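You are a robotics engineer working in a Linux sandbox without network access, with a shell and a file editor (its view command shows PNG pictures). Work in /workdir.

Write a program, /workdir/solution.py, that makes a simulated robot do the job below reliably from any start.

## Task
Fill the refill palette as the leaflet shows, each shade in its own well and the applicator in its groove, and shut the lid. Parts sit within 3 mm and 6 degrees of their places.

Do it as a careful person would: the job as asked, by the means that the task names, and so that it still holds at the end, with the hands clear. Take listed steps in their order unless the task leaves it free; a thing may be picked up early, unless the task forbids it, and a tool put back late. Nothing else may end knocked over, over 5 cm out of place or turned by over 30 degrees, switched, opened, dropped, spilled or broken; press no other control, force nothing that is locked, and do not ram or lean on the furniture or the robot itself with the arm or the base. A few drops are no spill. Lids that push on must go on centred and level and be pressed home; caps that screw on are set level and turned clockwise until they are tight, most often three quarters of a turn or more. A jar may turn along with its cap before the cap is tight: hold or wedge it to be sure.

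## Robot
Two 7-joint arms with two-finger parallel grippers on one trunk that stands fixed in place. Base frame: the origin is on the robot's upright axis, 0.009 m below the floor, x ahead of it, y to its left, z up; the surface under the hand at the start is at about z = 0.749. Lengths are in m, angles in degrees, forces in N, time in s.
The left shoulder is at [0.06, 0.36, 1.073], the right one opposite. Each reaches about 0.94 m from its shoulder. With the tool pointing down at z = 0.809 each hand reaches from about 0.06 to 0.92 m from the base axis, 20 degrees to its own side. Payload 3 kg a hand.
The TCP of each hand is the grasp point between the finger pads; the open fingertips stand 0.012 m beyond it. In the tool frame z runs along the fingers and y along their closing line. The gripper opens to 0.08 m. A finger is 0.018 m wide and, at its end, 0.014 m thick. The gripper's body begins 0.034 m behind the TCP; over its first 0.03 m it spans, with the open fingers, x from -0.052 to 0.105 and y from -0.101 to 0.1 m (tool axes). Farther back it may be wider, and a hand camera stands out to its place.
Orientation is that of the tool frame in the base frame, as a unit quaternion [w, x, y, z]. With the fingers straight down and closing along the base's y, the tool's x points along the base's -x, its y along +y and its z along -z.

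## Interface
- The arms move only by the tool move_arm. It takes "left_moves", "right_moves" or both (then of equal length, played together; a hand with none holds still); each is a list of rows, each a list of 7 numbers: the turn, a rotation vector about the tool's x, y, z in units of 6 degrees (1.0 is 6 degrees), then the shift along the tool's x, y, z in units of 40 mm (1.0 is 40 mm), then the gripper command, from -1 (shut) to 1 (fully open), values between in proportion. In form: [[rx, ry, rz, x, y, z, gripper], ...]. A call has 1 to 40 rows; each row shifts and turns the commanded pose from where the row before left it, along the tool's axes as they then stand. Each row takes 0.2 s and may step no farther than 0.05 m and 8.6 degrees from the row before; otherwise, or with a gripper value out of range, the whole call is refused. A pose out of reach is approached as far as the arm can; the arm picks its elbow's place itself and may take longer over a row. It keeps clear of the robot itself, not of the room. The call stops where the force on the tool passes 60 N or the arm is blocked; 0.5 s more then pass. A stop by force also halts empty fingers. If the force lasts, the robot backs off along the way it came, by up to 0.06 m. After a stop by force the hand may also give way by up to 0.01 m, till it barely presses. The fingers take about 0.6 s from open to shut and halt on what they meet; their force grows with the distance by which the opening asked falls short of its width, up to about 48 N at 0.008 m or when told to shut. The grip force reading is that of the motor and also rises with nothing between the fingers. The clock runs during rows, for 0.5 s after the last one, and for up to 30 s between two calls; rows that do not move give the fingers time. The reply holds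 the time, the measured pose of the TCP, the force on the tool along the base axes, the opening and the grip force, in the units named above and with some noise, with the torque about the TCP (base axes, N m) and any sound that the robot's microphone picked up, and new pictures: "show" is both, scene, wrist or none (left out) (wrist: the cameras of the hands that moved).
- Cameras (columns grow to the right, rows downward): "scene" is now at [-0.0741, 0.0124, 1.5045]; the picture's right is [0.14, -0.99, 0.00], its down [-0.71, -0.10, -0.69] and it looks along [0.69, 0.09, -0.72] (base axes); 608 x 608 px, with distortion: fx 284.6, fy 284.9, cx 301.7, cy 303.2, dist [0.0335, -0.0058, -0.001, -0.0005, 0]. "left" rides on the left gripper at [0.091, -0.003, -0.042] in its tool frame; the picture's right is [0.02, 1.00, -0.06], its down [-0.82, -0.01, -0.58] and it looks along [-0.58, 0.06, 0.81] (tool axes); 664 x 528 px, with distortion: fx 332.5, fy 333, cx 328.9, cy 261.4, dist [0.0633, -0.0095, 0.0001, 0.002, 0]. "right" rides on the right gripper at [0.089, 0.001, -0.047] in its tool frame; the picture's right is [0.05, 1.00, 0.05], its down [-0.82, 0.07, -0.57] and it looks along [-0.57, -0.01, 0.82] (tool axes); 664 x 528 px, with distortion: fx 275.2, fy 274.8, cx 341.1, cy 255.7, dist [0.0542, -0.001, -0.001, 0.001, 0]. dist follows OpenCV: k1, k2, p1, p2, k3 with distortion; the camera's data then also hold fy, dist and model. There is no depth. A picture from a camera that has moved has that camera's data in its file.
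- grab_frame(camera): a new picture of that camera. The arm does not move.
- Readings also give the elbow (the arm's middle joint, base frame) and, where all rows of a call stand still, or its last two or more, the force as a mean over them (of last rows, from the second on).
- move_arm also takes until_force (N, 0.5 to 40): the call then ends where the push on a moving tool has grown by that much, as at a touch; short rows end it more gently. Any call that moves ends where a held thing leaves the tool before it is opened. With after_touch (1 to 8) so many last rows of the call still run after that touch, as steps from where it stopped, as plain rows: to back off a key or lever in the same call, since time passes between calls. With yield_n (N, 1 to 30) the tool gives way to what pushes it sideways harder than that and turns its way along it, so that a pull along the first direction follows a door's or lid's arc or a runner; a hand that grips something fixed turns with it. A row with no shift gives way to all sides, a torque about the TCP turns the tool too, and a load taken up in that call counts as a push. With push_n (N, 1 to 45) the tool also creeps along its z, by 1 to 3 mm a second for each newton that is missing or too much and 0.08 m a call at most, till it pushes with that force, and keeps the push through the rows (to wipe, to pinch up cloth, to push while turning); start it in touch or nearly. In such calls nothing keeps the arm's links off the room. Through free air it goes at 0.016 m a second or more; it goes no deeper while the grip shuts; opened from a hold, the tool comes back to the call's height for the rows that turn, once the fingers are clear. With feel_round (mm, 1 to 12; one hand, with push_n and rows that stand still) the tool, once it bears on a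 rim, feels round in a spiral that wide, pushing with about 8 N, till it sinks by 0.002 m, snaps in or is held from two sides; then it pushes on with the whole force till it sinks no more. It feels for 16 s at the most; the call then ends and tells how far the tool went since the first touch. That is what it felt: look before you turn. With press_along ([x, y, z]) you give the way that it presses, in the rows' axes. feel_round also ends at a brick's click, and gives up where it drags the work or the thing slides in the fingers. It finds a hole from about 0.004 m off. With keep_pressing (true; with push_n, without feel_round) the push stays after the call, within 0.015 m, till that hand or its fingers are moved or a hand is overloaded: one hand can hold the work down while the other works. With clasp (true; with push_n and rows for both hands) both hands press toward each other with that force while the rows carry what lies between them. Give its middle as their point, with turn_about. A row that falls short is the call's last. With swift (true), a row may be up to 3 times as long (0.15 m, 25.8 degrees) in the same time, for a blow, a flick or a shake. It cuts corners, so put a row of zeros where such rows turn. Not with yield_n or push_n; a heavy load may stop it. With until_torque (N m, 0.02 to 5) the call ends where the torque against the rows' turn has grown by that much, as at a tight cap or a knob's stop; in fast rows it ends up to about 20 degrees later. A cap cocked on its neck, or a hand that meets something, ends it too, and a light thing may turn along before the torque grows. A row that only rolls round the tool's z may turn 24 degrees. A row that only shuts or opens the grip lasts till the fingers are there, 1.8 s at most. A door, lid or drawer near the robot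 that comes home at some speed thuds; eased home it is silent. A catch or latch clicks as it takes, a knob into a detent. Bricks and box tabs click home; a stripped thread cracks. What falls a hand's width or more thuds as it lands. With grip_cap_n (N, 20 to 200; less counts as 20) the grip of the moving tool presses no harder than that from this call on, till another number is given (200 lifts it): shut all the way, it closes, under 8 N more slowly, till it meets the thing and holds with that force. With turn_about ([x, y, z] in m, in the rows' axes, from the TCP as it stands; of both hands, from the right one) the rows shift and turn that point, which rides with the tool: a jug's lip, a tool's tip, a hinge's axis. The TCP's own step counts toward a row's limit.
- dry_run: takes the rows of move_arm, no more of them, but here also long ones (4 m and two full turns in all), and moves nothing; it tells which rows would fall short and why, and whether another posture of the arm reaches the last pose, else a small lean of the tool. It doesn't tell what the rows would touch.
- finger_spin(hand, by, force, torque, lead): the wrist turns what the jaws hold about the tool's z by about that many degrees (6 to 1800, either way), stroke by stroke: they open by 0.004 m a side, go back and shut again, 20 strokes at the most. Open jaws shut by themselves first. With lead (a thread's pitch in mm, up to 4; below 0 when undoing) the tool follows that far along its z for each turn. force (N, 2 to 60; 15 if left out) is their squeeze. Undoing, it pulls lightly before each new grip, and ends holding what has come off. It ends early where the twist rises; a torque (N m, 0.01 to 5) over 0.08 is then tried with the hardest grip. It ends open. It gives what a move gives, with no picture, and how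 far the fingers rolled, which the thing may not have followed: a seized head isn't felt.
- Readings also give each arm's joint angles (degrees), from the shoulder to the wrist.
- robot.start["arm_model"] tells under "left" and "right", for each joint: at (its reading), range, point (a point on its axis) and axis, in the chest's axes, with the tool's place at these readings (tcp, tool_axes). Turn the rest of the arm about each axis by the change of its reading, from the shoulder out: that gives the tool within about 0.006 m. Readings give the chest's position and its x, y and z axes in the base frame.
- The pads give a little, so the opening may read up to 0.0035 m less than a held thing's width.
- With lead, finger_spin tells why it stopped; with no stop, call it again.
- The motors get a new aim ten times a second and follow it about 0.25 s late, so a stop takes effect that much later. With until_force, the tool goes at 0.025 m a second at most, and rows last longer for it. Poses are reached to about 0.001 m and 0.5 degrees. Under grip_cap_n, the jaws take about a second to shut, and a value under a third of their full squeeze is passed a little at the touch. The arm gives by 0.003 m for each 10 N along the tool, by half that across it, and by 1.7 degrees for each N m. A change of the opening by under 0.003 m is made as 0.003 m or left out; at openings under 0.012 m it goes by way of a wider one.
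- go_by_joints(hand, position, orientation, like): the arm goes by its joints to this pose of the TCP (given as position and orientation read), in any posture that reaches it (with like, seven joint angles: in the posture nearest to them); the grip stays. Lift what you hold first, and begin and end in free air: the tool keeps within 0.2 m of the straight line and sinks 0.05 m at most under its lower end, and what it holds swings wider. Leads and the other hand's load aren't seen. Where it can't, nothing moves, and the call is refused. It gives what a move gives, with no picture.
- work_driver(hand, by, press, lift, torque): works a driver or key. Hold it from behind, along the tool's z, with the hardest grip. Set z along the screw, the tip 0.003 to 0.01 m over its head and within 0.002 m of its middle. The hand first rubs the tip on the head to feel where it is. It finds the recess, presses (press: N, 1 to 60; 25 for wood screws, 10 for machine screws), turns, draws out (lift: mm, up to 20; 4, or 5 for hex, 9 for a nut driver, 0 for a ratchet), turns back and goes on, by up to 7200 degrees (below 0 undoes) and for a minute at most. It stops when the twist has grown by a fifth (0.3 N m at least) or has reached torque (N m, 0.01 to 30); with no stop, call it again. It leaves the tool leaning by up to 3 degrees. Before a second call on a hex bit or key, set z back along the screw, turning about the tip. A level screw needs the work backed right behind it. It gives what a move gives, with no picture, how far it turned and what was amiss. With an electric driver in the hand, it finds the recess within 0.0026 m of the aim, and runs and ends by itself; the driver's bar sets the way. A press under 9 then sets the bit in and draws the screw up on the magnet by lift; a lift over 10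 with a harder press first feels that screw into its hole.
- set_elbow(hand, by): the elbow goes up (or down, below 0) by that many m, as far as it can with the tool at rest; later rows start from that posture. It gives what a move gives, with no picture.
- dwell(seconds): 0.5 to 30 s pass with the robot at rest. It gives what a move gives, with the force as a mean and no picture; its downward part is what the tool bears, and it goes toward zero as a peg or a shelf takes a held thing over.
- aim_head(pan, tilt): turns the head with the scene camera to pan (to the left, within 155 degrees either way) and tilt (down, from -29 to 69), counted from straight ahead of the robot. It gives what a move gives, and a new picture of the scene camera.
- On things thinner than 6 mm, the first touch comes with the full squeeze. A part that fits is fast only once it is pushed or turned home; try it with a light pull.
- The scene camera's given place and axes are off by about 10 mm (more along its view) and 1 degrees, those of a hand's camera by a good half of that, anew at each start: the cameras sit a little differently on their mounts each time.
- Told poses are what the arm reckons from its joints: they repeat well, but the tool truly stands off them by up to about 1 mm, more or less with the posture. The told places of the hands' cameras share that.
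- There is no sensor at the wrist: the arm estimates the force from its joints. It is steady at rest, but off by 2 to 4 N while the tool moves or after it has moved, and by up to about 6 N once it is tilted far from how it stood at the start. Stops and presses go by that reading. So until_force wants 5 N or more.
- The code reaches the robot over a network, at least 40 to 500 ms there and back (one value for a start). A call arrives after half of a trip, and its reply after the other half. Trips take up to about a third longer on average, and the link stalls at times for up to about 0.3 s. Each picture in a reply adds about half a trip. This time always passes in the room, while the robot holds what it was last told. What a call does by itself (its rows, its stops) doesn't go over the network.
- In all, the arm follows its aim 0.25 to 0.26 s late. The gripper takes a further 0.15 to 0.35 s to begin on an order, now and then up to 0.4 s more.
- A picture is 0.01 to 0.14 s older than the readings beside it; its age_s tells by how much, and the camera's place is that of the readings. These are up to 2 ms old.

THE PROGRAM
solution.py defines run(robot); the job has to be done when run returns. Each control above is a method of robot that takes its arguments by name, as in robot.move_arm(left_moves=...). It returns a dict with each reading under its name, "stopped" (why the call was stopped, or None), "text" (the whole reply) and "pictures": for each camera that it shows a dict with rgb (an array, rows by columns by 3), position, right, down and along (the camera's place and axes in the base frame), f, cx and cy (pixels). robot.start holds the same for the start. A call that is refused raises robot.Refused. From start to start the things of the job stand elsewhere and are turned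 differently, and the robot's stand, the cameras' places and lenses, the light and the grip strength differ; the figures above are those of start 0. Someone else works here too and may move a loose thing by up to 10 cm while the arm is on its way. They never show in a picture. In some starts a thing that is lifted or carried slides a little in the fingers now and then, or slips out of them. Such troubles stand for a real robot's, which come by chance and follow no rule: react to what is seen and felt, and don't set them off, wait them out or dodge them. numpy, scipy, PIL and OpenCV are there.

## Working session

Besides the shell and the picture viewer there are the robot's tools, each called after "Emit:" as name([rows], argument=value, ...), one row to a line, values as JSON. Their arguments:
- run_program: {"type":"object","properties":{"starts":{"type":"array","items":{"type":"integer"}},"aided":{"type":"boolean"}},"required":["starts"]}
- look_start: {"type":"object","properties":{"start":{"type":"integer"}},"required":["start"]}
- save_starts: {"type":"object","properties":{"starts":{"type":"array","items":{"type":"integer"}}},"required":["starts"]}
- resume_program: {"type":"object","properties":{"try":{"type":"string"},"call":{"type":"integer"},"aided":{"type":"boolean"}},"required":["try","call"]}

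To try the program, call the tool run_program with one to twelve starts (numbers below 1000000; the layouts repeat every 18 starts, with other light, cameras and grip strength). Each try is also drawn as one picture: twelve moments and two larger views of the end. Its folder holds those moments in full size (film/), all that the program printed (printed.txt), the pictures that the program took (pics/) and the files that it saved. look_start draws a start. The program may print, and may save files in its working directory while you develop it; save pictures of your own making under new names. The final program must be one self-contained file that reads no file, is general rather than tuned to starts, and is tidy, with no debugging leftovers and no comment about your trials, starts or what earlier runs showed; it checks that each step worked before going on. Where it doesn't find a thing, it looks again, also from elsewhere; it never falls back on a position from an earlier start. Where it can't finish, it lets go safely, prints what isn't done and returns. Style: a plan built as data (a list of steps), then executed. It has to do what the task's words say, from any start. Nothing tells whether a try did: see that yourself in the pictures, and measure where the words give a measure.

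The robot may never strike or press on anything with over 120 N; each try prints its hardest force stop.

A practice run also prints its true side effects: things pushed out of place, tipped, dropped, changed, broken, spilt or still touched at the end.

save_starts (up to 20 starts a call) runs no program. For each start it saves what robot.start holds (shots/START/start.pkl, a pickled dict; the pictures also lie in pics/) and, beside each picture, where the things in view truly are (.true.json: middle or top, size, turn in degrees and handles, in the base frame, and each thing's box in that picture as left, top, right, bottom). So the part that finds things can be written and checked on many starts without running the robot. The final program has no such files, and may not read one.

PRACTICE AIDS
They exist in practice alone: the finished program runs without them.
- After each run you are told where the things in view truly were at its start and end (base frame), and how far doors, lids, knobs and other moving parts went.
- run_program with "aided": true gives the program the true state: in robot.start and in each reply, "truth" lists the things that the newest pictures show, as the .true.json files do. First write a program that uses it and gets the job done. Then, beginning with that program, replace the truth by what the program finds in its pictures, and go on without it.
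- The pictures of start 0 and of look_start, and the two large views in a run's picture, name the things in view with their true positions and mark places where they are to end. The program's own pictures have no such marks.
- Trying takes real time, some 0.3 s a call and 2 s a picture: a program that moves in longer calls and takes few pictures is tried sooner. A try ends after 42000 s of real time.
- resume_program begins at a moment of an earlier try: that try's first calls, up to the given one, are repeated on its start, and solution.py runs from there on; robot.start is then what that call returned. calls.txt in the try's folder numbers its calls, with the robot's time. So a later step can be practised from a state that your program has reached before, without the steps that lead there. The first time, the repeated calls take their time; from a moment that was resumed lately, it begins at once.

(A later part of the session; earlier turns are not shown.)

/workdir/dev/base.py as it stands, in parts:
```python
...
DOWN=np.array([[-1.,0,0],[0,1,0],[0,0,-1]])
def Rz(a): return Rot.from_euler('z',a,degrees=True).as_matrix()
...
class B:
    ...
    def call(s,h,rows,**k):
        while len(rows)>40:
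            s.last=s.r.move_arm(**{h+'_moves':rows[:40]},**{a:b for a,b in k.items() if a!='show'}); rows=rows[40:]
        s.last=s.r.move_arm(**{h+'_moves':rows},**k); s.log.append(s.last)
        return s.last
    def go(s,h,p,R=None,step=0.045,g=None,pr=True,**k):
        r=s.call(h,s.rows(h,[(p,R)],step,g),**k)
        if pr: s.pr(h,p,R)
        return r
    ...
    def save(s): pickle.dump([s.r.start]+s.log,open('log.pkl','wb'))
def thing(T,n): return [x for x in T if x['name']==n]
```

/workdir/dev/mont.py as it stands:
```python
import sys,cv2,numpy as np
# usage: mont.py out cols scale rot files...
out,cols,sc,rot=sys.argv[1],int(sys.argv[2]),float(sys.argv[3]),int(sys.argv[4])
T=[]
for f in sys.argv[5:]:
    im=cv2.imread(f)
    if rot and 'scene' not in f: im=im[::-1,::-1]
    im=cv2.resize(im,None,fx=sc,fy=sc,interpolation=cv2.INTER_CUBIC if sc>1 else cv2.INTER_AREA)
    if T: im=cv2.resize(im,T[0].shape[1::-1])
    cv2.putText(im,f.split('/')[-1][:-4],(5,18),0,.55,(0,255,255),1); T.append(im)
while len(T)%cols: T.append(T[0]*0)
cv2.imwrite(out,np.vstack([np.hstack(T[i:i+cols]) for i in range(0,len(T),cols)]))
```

Emit:
run_program(starts=[0], aided=true)

```text
start 0: the program ran to its end; ended at 80 s after 54 calls; force stops 0; side effects: none; picture: runs/006_start0/film.png
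truly, at the start (base frame, m): refill palette middle [0.674, 0.0, 0.755], turned 6.0 degrees; eyeshadow refill middle [0.588, -0.184, 0.762], turned 170.0 degrees; eyeshadow refill middle [0.561, 0.355, 0.755], turned 33.0 degrees; eyeshadow refill middle [0.516, -0.183, 0.755], turned -45.0 degrees; eyeshadow refill middle [0.71, 0.136, 0.762], turned 112.0 degrees; eyeshadow refill middle [0.739, -0.205, 0.762], turned 10.0 degrees; eyeshadow refill middle [0.621, 0.27, 0.762], turned -91.0 degrees; eyeshadow refill middle [0.68, 0.22, 0.762], turned 112.0 degrees; eyeshadow refill middle [0.651, -0.256, 0.762], turned 102.0 degrees; bronzer refill middle [0.801, 0.277, 0.755], turned 18.0 degrees; blush refill middle [0.666, -0.188, 0.762], turned -101.0 degrees; highlighter refill middle [0.586, 0.177, 0.762], turned -53.0 degrees; applicator middle [0.741, -0.291, 0.761], turned 72.0 degrees; shade board middle [0.646, -0.233, 0.752], turned -101.0 degrees; shade board middle [0.653, 0.214, 0.752], turned -109.0 degrees; refill palette lid middle [0.659, 0.132, 0.8], turned to 140.0 degrees (shut 0.0, open 140.0)
truly, at the end (base frame, m): refill palette middle [0.678, -0.009, 0.755], turned 7.0 degrees; eyeshadow refill middle [0.588, -0.184, 0.762], turned 170.0 degrees; eyeshadow refill middle [0.561, 0.355, 0.755], turned 33.0 degrees; eyeshadow refill middle [0.516, -0.183, 0.755], turned -45.0 degrees; eyeshadow refill middle [0.71, 0.136, 0.762], turned 112.0 degrees; eyeshadow refill middle [0.739, -0.205, 0.762], turned 10.0 degrees; eyeshadow refill middle [0.621, 0.27, 0.762], turned -91.0 degrees; eyeshadow refill middle [0.68, 0.22, 0.762], turned 112.0 degrees; eyeshadow refill middle [0.651, -0.256, 0.762], turned 102.0 degrees; bronzer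 refill middle [0.801, 0.277, 0.755], turned 18.0 degrees; blush refill middle [0.666, -0.188, 0.762], turned -101.0 degrees; highlighter refill middle [0.586, 0.177, 0.762], turned -53.0 degrees; applicator middle [0.741, -0.291, 0.761], turned 72.0 degrees; refill palette lid middle [0.678, -0.01, 0.774], turned to 2.6 degrees (shut 0.0, open 140.0); shade board middle [0.646, -0.233, 0.752], turned -101.0 degrees; shade board middle [0.653, 0.214, 0.752], turned -109.0 degrees
truly, parts that move: refill palette lid turns from 0 (shut) to 140 (open) degrees: 140 at the start, 2.4 to 140 on the way, 2.6 at the end
5, -0.005, 0.755], 7.0, 0)] None {}
104 F [-1.4, 2.0, -0.4] [0.6608, 0.1155, 0.9048] [102.1] [([0.675, -0.005, 0.755], 7.0, 0)] None {}
 back F [0.1, -1.4, 0.0] [0.6593, 0.135, 0.9053] [102.1] [([0.675, -0.005, 0.755], 7.0, 0)] None {}
94 F [1.4, 1.1, -1.4] [0.6642, 0.0901, 0.9088] [91.4] [([0.675, -0.005, 0.755], 7.0, 0)] None {}
 back F [1.2, -0.7, -1.1] [0.6618, 0.1091, 0.9089] [91.4] [([0.675, -0.005, 0.755], 7.0, 0)] None {}
84 F [-1.8, 0.0, -0.8] [0.6674, 0.0634, 0.9091] [80.5] [([0.675, -0.005, 0.755], 7.0, 0)] None {}
 back F [1.5, -0.1, -0.7] [0.6643, 0.084, 0.9084] [80.5] [([0.675, -0.005, 0.755], 7.0, 0)] None {}
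74 F [1.5, 0.4, 0.8] [0.6697, 0.0388, 0.9034] [69.6] [([0.675, -0.005, 0.755], 7.0, 0)] None {}
64 F [1.3, 1.2, 0.4] [0.6721, 0.0141, 0.8947] [58.5] [([0.675, -0.005, 0.755], 7.0, 0)] None {}
 back F [2.4, -1.3, -1.3] [0.6706, 0.0346, 0.8946] [58.5] [([0.675, -0.005, 0.755], 7.0, 0)] None {}
54 F [-0.3, 0.8, -0.6] [0.6752, -0.0071, 0.8811] [47.3] [([0.675, -0.005, 0.755], 7.0, 0)] None {}
44 F [0.1, 1.6, -0.1] [0.677, -0.0276, 0.864] [36.3] [([0.675, -0.005, 0.755], 7.0, 0)] None {}
35 F [-0.4, 0.2, 1.6] [0.6754, -0.0134, 0.8524] [35.9] [([0.675, -0.005, 0.755], 7.0, 0)] None {}
25 F [-0.6, 0.7, -1.3] [0.6773, -0.0255, 0.8334] [24.5] [([0.675, -0.005, 0.755], 7.0, 0)] None {}
15 F [0.2, 0.6, 0.3] [0.6772, -0.0346, 0.8144] [14.3] [([0.675, -0.005, 0.755], 7.0, 0)] None {}
5 F [0.9, -1.5, 1.6] [0.6787, -0.0399, 0.7931] [2.9] [([0.675, -0.005, 0.755], 7.0, 0)] None {}
press 5 F [1.2, 0.2, 1.4] [0.679, -0.0415, 0.7911] [2.6] [([0.675, -0.006, 0.755], 7.0, 0)] stopped in row 4 (left hand): the force on the too {}
[]
up F [-0.4, 1.3, 1.1] [0.6792, -0.0499, 0.8099] [2.6] [([0.675, -0.006, 0.755], 7.0, 0)] None {}
press 10 F [0.8, 2.1, 1.7] [0.6797, -0.0508, 0.7915] [2.5] [([0.676, -0.007, 0.755], 7.0, 0)] stopped in row 15 (left hand): the force on the to {}
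[]
up F [-0.8, 1.0, -2.6] [0.679, -0.0491, 0.8097] [2.6] [([0.676, -0.007, 0.755], 7.0, 0)] None {}
press 20 F [-0.8, 0.2, 2.7] [0.6804, -0.051, 0.7914] [2.5] [([0.677, -0.008, 0.755], 7.0, 0)] stopped in row 17 (left hand): the force on the to {}
[]
up F [1.1, -0.4, -3.0] [0.6785, -0.0489, 0.8089] [2.6] [([0.677, -0.008, 0.755], 7.0, 0)] None {}
press 35 F [0.2, 0.6, 6.0] [0.6835, -0.0518, 0.791] [2.4] [([0.679, -0.009, 0.755], 7.0, 0)] stopped in row 20 (left hand): the force on the to {}
[]
up F [0.5, -0.2, -2.2] [0.6784, -0.051, 0.8082] [2.6] [([0.678, -0.009, 0.755], 7.0, 0)] None {}
```

```bash
cd /workdir; cat $(ls -d runs/*_start0 | tail -1)/printed.txt | cut -c1-220 | head -14
```

```text
t 2.5 right [ 0.5998 -0.2999  0.8802] err [-0.2  0.1  0.2] [-0.08 -0.07  0.03] F [1.0, 0.1, 1.0] op 0.0802 0.0 None {}
ready F [1.5, -1.1, 1.1] [0.6497, 0.2253, 0.8483] [140.0] [([0.674, 0.0, 0.755], 6.0, 0)] None {}
144 F [0.1, 1.9, 1.3] [0.6514, 0.1991, 0.848] [139.9] [([0.674, -0.001, 0.755], 6.0, 0)] None {}
134 F [-0.5, 2.9, -0.7] [0.6535, 0.1819, 0.8684] [130.9] [([0.675, -0.003, 0.755], 6.0, 0)] None {}
124 F [0.1, 2.2, -0.9] [0.6561, 0.1613, 0.8841] [121.3] [([0.675, -0.005, 0.755], 6.0, 0)] None {}
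 back F [0.4, -2.1, -0.9] [0.6539, 0.1822, 0.8842] [121.2] [([0.675, -0.005, 0.755], 6.0, 0)] None {}
114 F [1.5, 2.8, 0.1] [0.6584, 0.139, 0.8967] [111.6] [([0.675, -0.005, 0.755], 7.0, 0)] None {}
104 F [-1.4, 2.0, -0.4] [0.6608, 0.1155, 0.9048] [102.1] [([0.675, -0.005, 0.755], 7.0, 0)] None {}
 back F [0.1, -1.4, 0.0] [0.6593, 0.135, 0.9053] [102.1] [([0.675, -0.005, 0.755], 7.0, 0)] None {}
94 F [1.4, 1.1, -1.4] [0.6642, 0.0901, 0.9088] [91.4] [([0.675, -0.005, 0.755], 7.0, 0)] None {}
 back F [1.2, -0.7, -1.1] [0.6618, 0.1091, 0.9089] [91.4] [([0.675, -0.005, 0.755], 7.0, 0)] None {}
84 F [-1.8, 0.0, -0.8] [0.6674, 0.0634, 0.9091] [80.5] [([0.675, -0.005, 0.755], 7.0, 0)] None {}
 back F [1.5, -0.1, -0.7] [0.6643, 0.084, 0.9084] [80.5] [([0.675, -0.005, 0.755], 7.0, 0)] None {}
74 F [1.5, 0.4, 0.8] [0.6697, 0.0388, 0.9034] [69.6] [([0.675, -0.005, 0.755], 7.0, 0)] None {}
```

```bash
cd /workdir; P=runs/006_start0/pics; ls $P/*.png | tr '\n' ' ' | sed 's#runs/006_start0/pics/##g'; python3 dev/mont.py dev/a.png 3 0.95 1 $(ls $P/*right.png | sed -n '4p;6p;10p;11p') $(ls $P/*left.png | tail -3 | sed -n '1p;3p')
```

```text
000_left.png 000_right.png 000_scene.png 004_left.png 004_scene.png 011_right.png 019_right.png 025_right.png 031_right.png 038_right.png 044_right.png 046_right.png 049_right.png 051_right.png 063_right.png 064_left.png 065_left.png 066_left.png 
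```

View /workdir/dev/a.png

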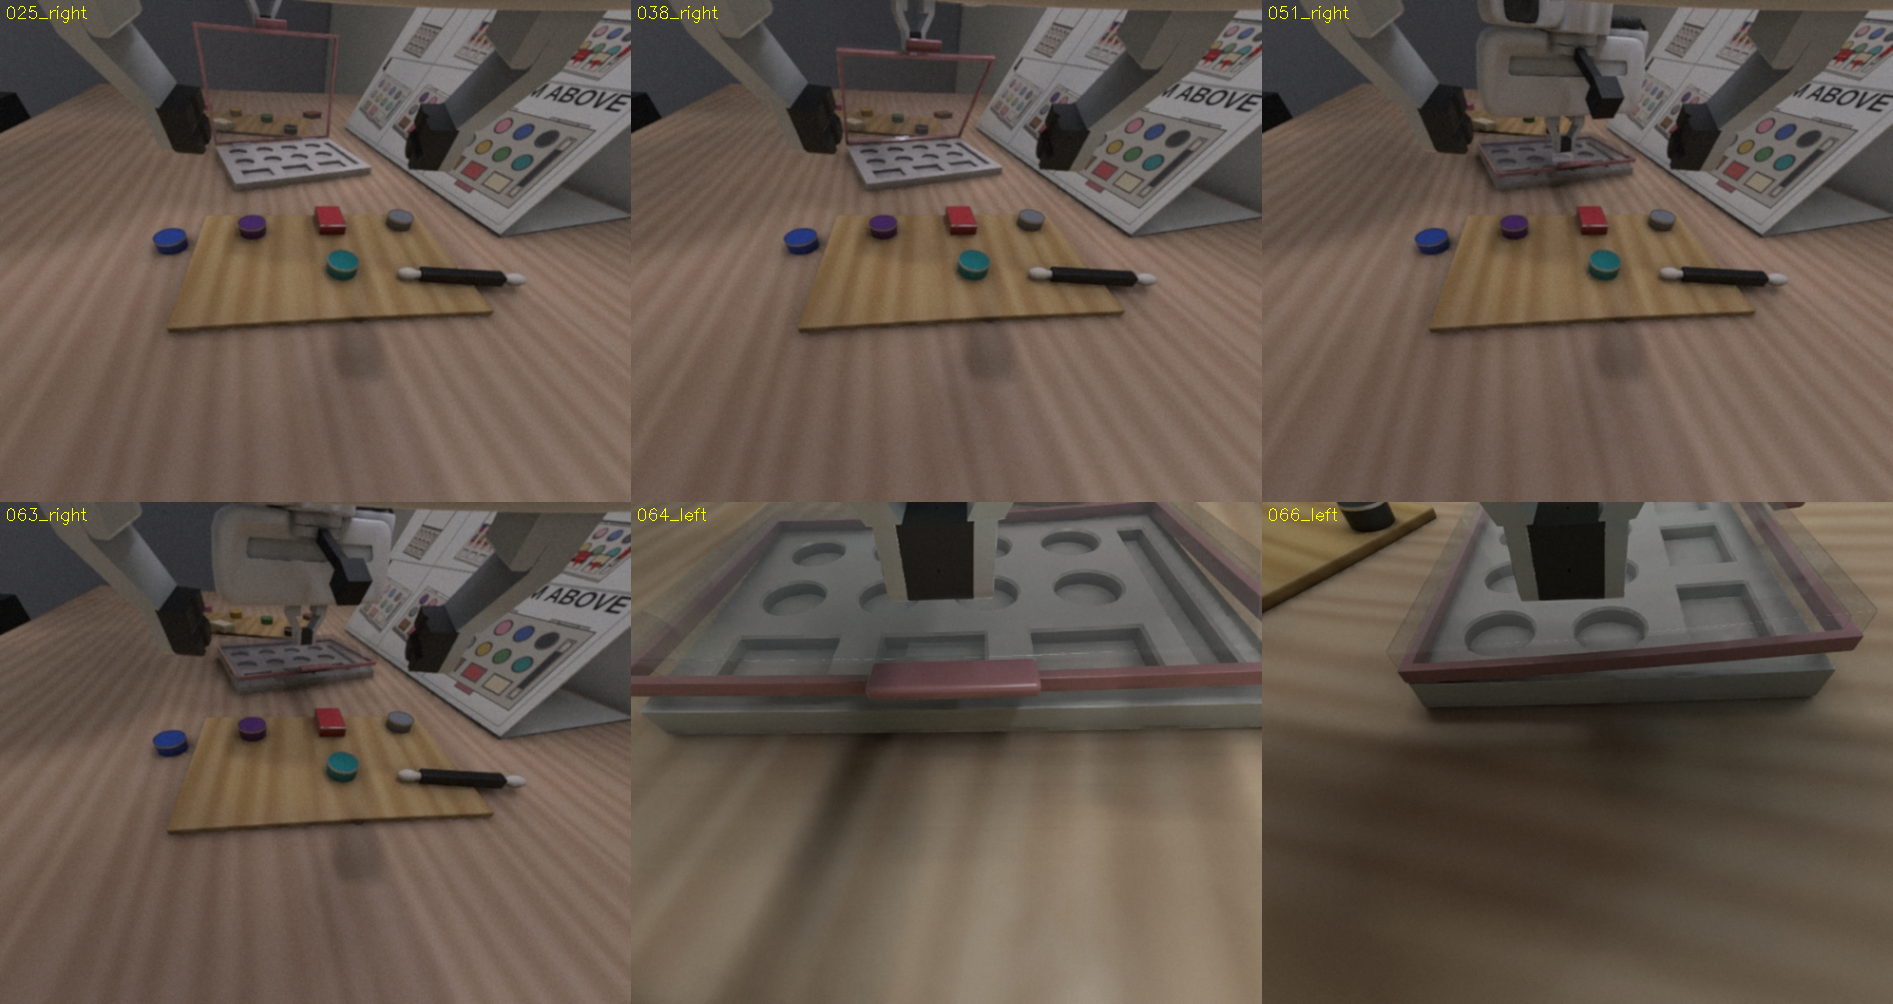

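```bash
cd /workdir && tail -4 runs/006_start0/calls.txt && cat > dev/e4.py <<'E'
def run(robot):
    b=B(robot); T=robot.start['truth']
    P=thing(T,'refill palette')[0]; lid=thing(T,'refill palette lid')[0]; print(lid)
    ax=lid['axis']; yaw=np.degrees(np.arctan2(-ax[1],-ax[0])); s=P['size'][0]/0.2; R=Rz(yaw); top=P['foot_top_z'][1]; c=np.array([*P['centre'][:2],top])
    W=lambda u,v,z=0:c+R@np.array([u*s,v*s,z])/1000
    h='left'
    def st(tag,r):
        print(tag,r['t'],'F',r[h+'_contact_force'],r[h+'_position'],[x['now'] for x in thing(r['truth'],'refill palette lid')],[(x['centre'],x['yaw'],x['tilt']) for x in thing(r['truth'],'refill palette')],str(r['stopped'])[:50],[l for l in r['text'].split('\n') if not l.startswith(('left_','right_','chest','head','t:','left joints','stopped','truth'))])
    Rg=Rz(yaw+90)@DOWN
    st('up',b.go(h,W(0,-62,50),Rg,step=0.02,pr=False,show='wrist'))
    r=b.go(h,W(0,-62,8),Rg,step=0.002,pr=False,until_force=5); st(f'touch',r)
    for F in (10,15,20,25,30,35,40,45):
        r=b.call(h,[[0,0,0,0,0,0,-1]]*8,push_n=F); st(f'push {F}',r)
    st('up',b.go(h,W(0,-62,50),Rg,step=0.02,pr=False,show='wrist'))
    b.go(h,W(-90,0,40),Rz(yaw)@DOWN,show='wrist',pr=False)
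    b.save()
E
cat dev/base.py dev/e4.py > solution.py
```

```text
51 74.1 s grab_frame
52 75.2 s move_arm
53 76.4 s move_arm
54 79.5 s move_arm
```

Emit:
resume_program(try="runs/006_start0", call=53, aided=true)

```text
start 0: the program ran to its end; ended at 104 s after 12 calls; force stops 1, the hardest at 60 N; side effects: none; picture: runs/007_start0/film.png
truly, at the start (base frame, m): refill palette middle [0.674, 0.0, 0.755], turned 6.0 degrees; eyeshadow refill middle [0.588, -0.184, 0.762], turned 170.0 degrees; eyeshadow refill middle [0.561, 0.355, 0.755], turned 33.0 degrees; eyeshadow refill middle [0.516, -0.183, 0.755], turned -45.0 degrees; eyeshadow refill middle [0.71, 0.136, 0.762], turned 112.0 degrees; eyeshadow refill middle [0.739, -0.205, 0.762], turned 10.0 degrees; eyeshadow refill middle [0.621, 0.27, 0.762], turned -91.0 degrees; eyeshadow refill middle [0.68, 0.22, 0.762], turned 112.0 degrees; eyeshadow refill middle [0.651, -0.256, 0.762], turned 102.0 degrees; bronzer refill middle [0.801, 0.277, 0.755], turned 18.0 degrees; blush refill middle [0.666, -0.188, 0.762], turned -101.0 degrees; highlighter refill middle [0.586, 0.177, 0.762], turned -53.0 degrees; applicator middle [0.741, -0.291, 0.761], turned 72.0 degrees; shade board middle [0.646, -0.233, 0.752], turned -101.0 degrees; shade board middle [0.653, 0.214, 0.752], turned -109.0 degrees; refill palette lid middle [0.659, 0.132, 0.8], turned to 140.0 degrees (shut 0.0, open 140.0)
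truly, at the end (base frame, m): refill palette middle [0.68, -0.011, 0.755], turned 7.0 degrees; eyeshadow refill middle [0.588, -0.184, 0.762], turned 170.0 degrees; eyeshadow refill middle [0.561, 0.355, 0.755], turned 33.0 degrees; eyeshadow refill middle [0.516, -0.183, 0.755], turned -45.0 degrees; eyeshadow refill middle [0.71, 0.136, 0.762], turned 112.0 degrees; eyeshadow refill middle [0.739, -0.205, 0.762], turned 10.0 degrees; eyeshadow refill middle [0.68, 0.22, 0.762], turned 112.0 degrees; eyeshadow refill middle [0.651, -0.256, 0.762], turned 102.0 degrees; bronzer refill middle [0.801, 0.277, 0.755], turned 18.0 degrees; blush refill middle [0.666, -0.188, 0.762], turned -101.0 degrees; highlighter refill middle [0.586, 0.177, 0.762], turned -53.0 degrees; applicator middle [0.741, -0.291, 0.761], turned 72.0 degrees; refill palette lid middle [0.68, -0.012, 0.771], turned to -0.0 degrees (shut 0.0, open 140.0); shade board middle [0.646, -0.233, 0.752], turned -101.0 degrees; shade board middle [0.653, 0.214, 0.752], turned -109.0 degrees; palette leaflet middle [0.936, -0.034, 0.882], turned -91.0 degrees
truly, parts that move: refill palette lid turns from 0 (shut) to 140 (open) degrees: 140 at the start, -0 to 140 on the way, -0 at the end
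{'name': 'refill palette lid', 'centre': [0.678, -0.01, 0.774], 'handles': [[0.686, -0.083, 0.777]], 'moves': 'turns', 'axis': [-0.99, -0.11, 0.0], 'pivot': [0.67, 0.061, 0.761], 'now': 2.6, 'shut_open': [0.0, 140.0]}
up 78.2 F [1.2, 0.8, -0.6] [0.685, -0.0708, 0.8099] [2.6] [([0.678, -0.009, 0.755], 7.0, 0)] None []
touch 81.2 F [1.6, 0.2, 2.3] [0.6844, -0.0713, 0.7921] [2.6] [([0.678, -0.009, 0.755], 7.0, 0)] stopped in row 12 (left hand): the force on the to []
push 10 83.4 F [-2.0, 2.5, 9.4] [0.685, -0.0717, 0.7916] [2.3] [([0.678, -0.009, 0.755], 7.0, 0)] None []
push 15 85.7 F [-3.4, 3.3, 14.6] [0.6853, -0.072, 0.7912] [2.1] [([0.678, -0.009, 0.755], 7.0, 0)] None []
push 20 88.0 F [-3.7, 5.0, 19.9] [0.685, -0.0721, 0.7905] [2.0] [([0.678, -0.009, 0.755], 7.0, 0)] None []
push 25 90.2 F [-6.1, 6.9, 25.0] [0.6851, -0.0722, 0.79] [1.8] [([0.678, -0.01, 0.755], 7.0, 0)] None []
push 30 92.5 F [-7.4, 5.5, 28.9] [0.6859, -0.0734, 0.7862] [0.1] [([0.679, -0.01, 0.755], 7.0, 0)] None ['heard: click']
push 35 94.7 F [-6.3, 4.8, 34.3] [0.6867, -0.0738, 0.7856] [-0.0] [([0.68, -0.011, 0.755], 7.0, 0)] None []
push 40 97.0 F [-8.3, 6.0, 39.5] [0.6871, -0.074, 0.7856] [-0.0] [([0.68, -0.011, 0.755], 7.0, 0)] None []
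push 45 99.2 F [-10.2, 7.3, 44.8] [0.6876, -0.0743, 0.7856] [-0.0] [([0.68, -0.011, 0.755], 7.0, 0)] None []
up 100.2 F [1.6, 0.0, -0.2] [0.687, -0.0745, 0.786] [-0.0] [([0.679, -0.011, 0.755], 7.0, 0)] stopped in row 2 (left hand): the force on the too ['stops so far: 1, the hardest at 60 N']
```

```bash
cd /workdir && python3 -c "
import pickle
L=pickle.load(open('runs/007_start0/log.pkl','rb'))
for r in L[-7:-6]+L[-3:]:
    print({k:v for k,v in r.items() if k not in('truth','pictures','text') and not k.startswith(('right','chest','head'))})
"; P=runs/007_start0/pics; python3 dev/mont.py dev/a.png 2 1.3 1 $(ls $P/*left.png | tail -2)
```

```text
{'stopped': None, 't': 90.2, 'left_position': [0.6851, -0.0722, 0.79], 'left_orientation': [0.001, 0.743, -0.67, 0.004], 'left_contact_force': [-6.1, 6.9, 25.0], 'left_mean force': [-5.85, 6.64, 24.27], 'left_ft_torque': [-0.22, 0.19, -0.06], 'left_opening': 0.0, 'left_grasp_force': 32.8, 'left_joint angles': [51.1, 63.4, -25.7, 66.1, 28.1, 56.0, 118.4], 'left_elbow': [0.2861, 0.1371, 1.1478], "left joints allow a turn about the tool's z of": [360.0, 0.0]}
{'stopped': None, 't': 99.2, 'left_position': [0.6876, -0.0743, 0.7856], 'left_orientation': [-0.002, 0.743, -0.669, 0.005], 'left_contact_force': [-10.2, 7.3, 44.8], 'left_mean force': [-10.65, 7.82, 44.67], 'left_ft_torque': [0.2, 0.23, -0.03], 'left_opening': 0.0, 'left_grasp_force': 32.4, 'left_joint angles': [50.8, 64.6, -25.6, 64.5, 27.8, 56.0, 119.0], 'left_elbow': [0.288, 0.137, 1.141], "left joints allow a turn about the tool's z of": [360.0, 0.0]}
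{'stopped': 'stopped in row 2 (left hand): the force on the tool passed its limit at 60 N (the readings are from after the stop); the commanded pose is now the measured one', 't': 100.2, 'left_position': [0.687, -0.0745, 0.786], 'left_orientation': [-0.003, 0.743, -0.669, 0.002], 'left_contact_force': [1.6, 0.0, -0.2], 'left_ft_torque': [-0.15, 0.08, -0.04], 'left_opening': 0.0099, 'left_grasp_force': 0.1, 'left_joint angles': [50.9, 64.3, -25.6, 64.8, 27.5, 56.2, 119.1], 'left_elbow': [0.287, 0.136, 1.1429], "left joints allow a turn about the tool's z of": [360.0, 0.0], 'stops so far': '1, the hardest at 60 N', 'stopped in row 2 (left hand)': 'the force on the tool passed its limit at 60 N (the readings are from after the stop); the commanded pose is now the measured one'}
{'stopped': None, 't': 103.5, 'left_position': [0.5882, -0.0193, 0.8013], 'left_orientation': [0.001, -0.055, 0.998, 0.0], 'left_contact_force': [1.6, -0.9, -1.0], 'left_ft_torque': [0.2, 0.07, -0.02], 'left_opening': 0.0, 'left_grasp_force': 0.1, 'left_joint angles': [45.4, 40.1, -10.2, 103.2, 10.7, 37.6, 35.3], 'left_elbow': [0.2571, 0.1811, 1.2629], "left joints allow a turn about the tool's z of": [280.0, -110.0], 'stops so far': '1, the hardest at 60 N'}
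```

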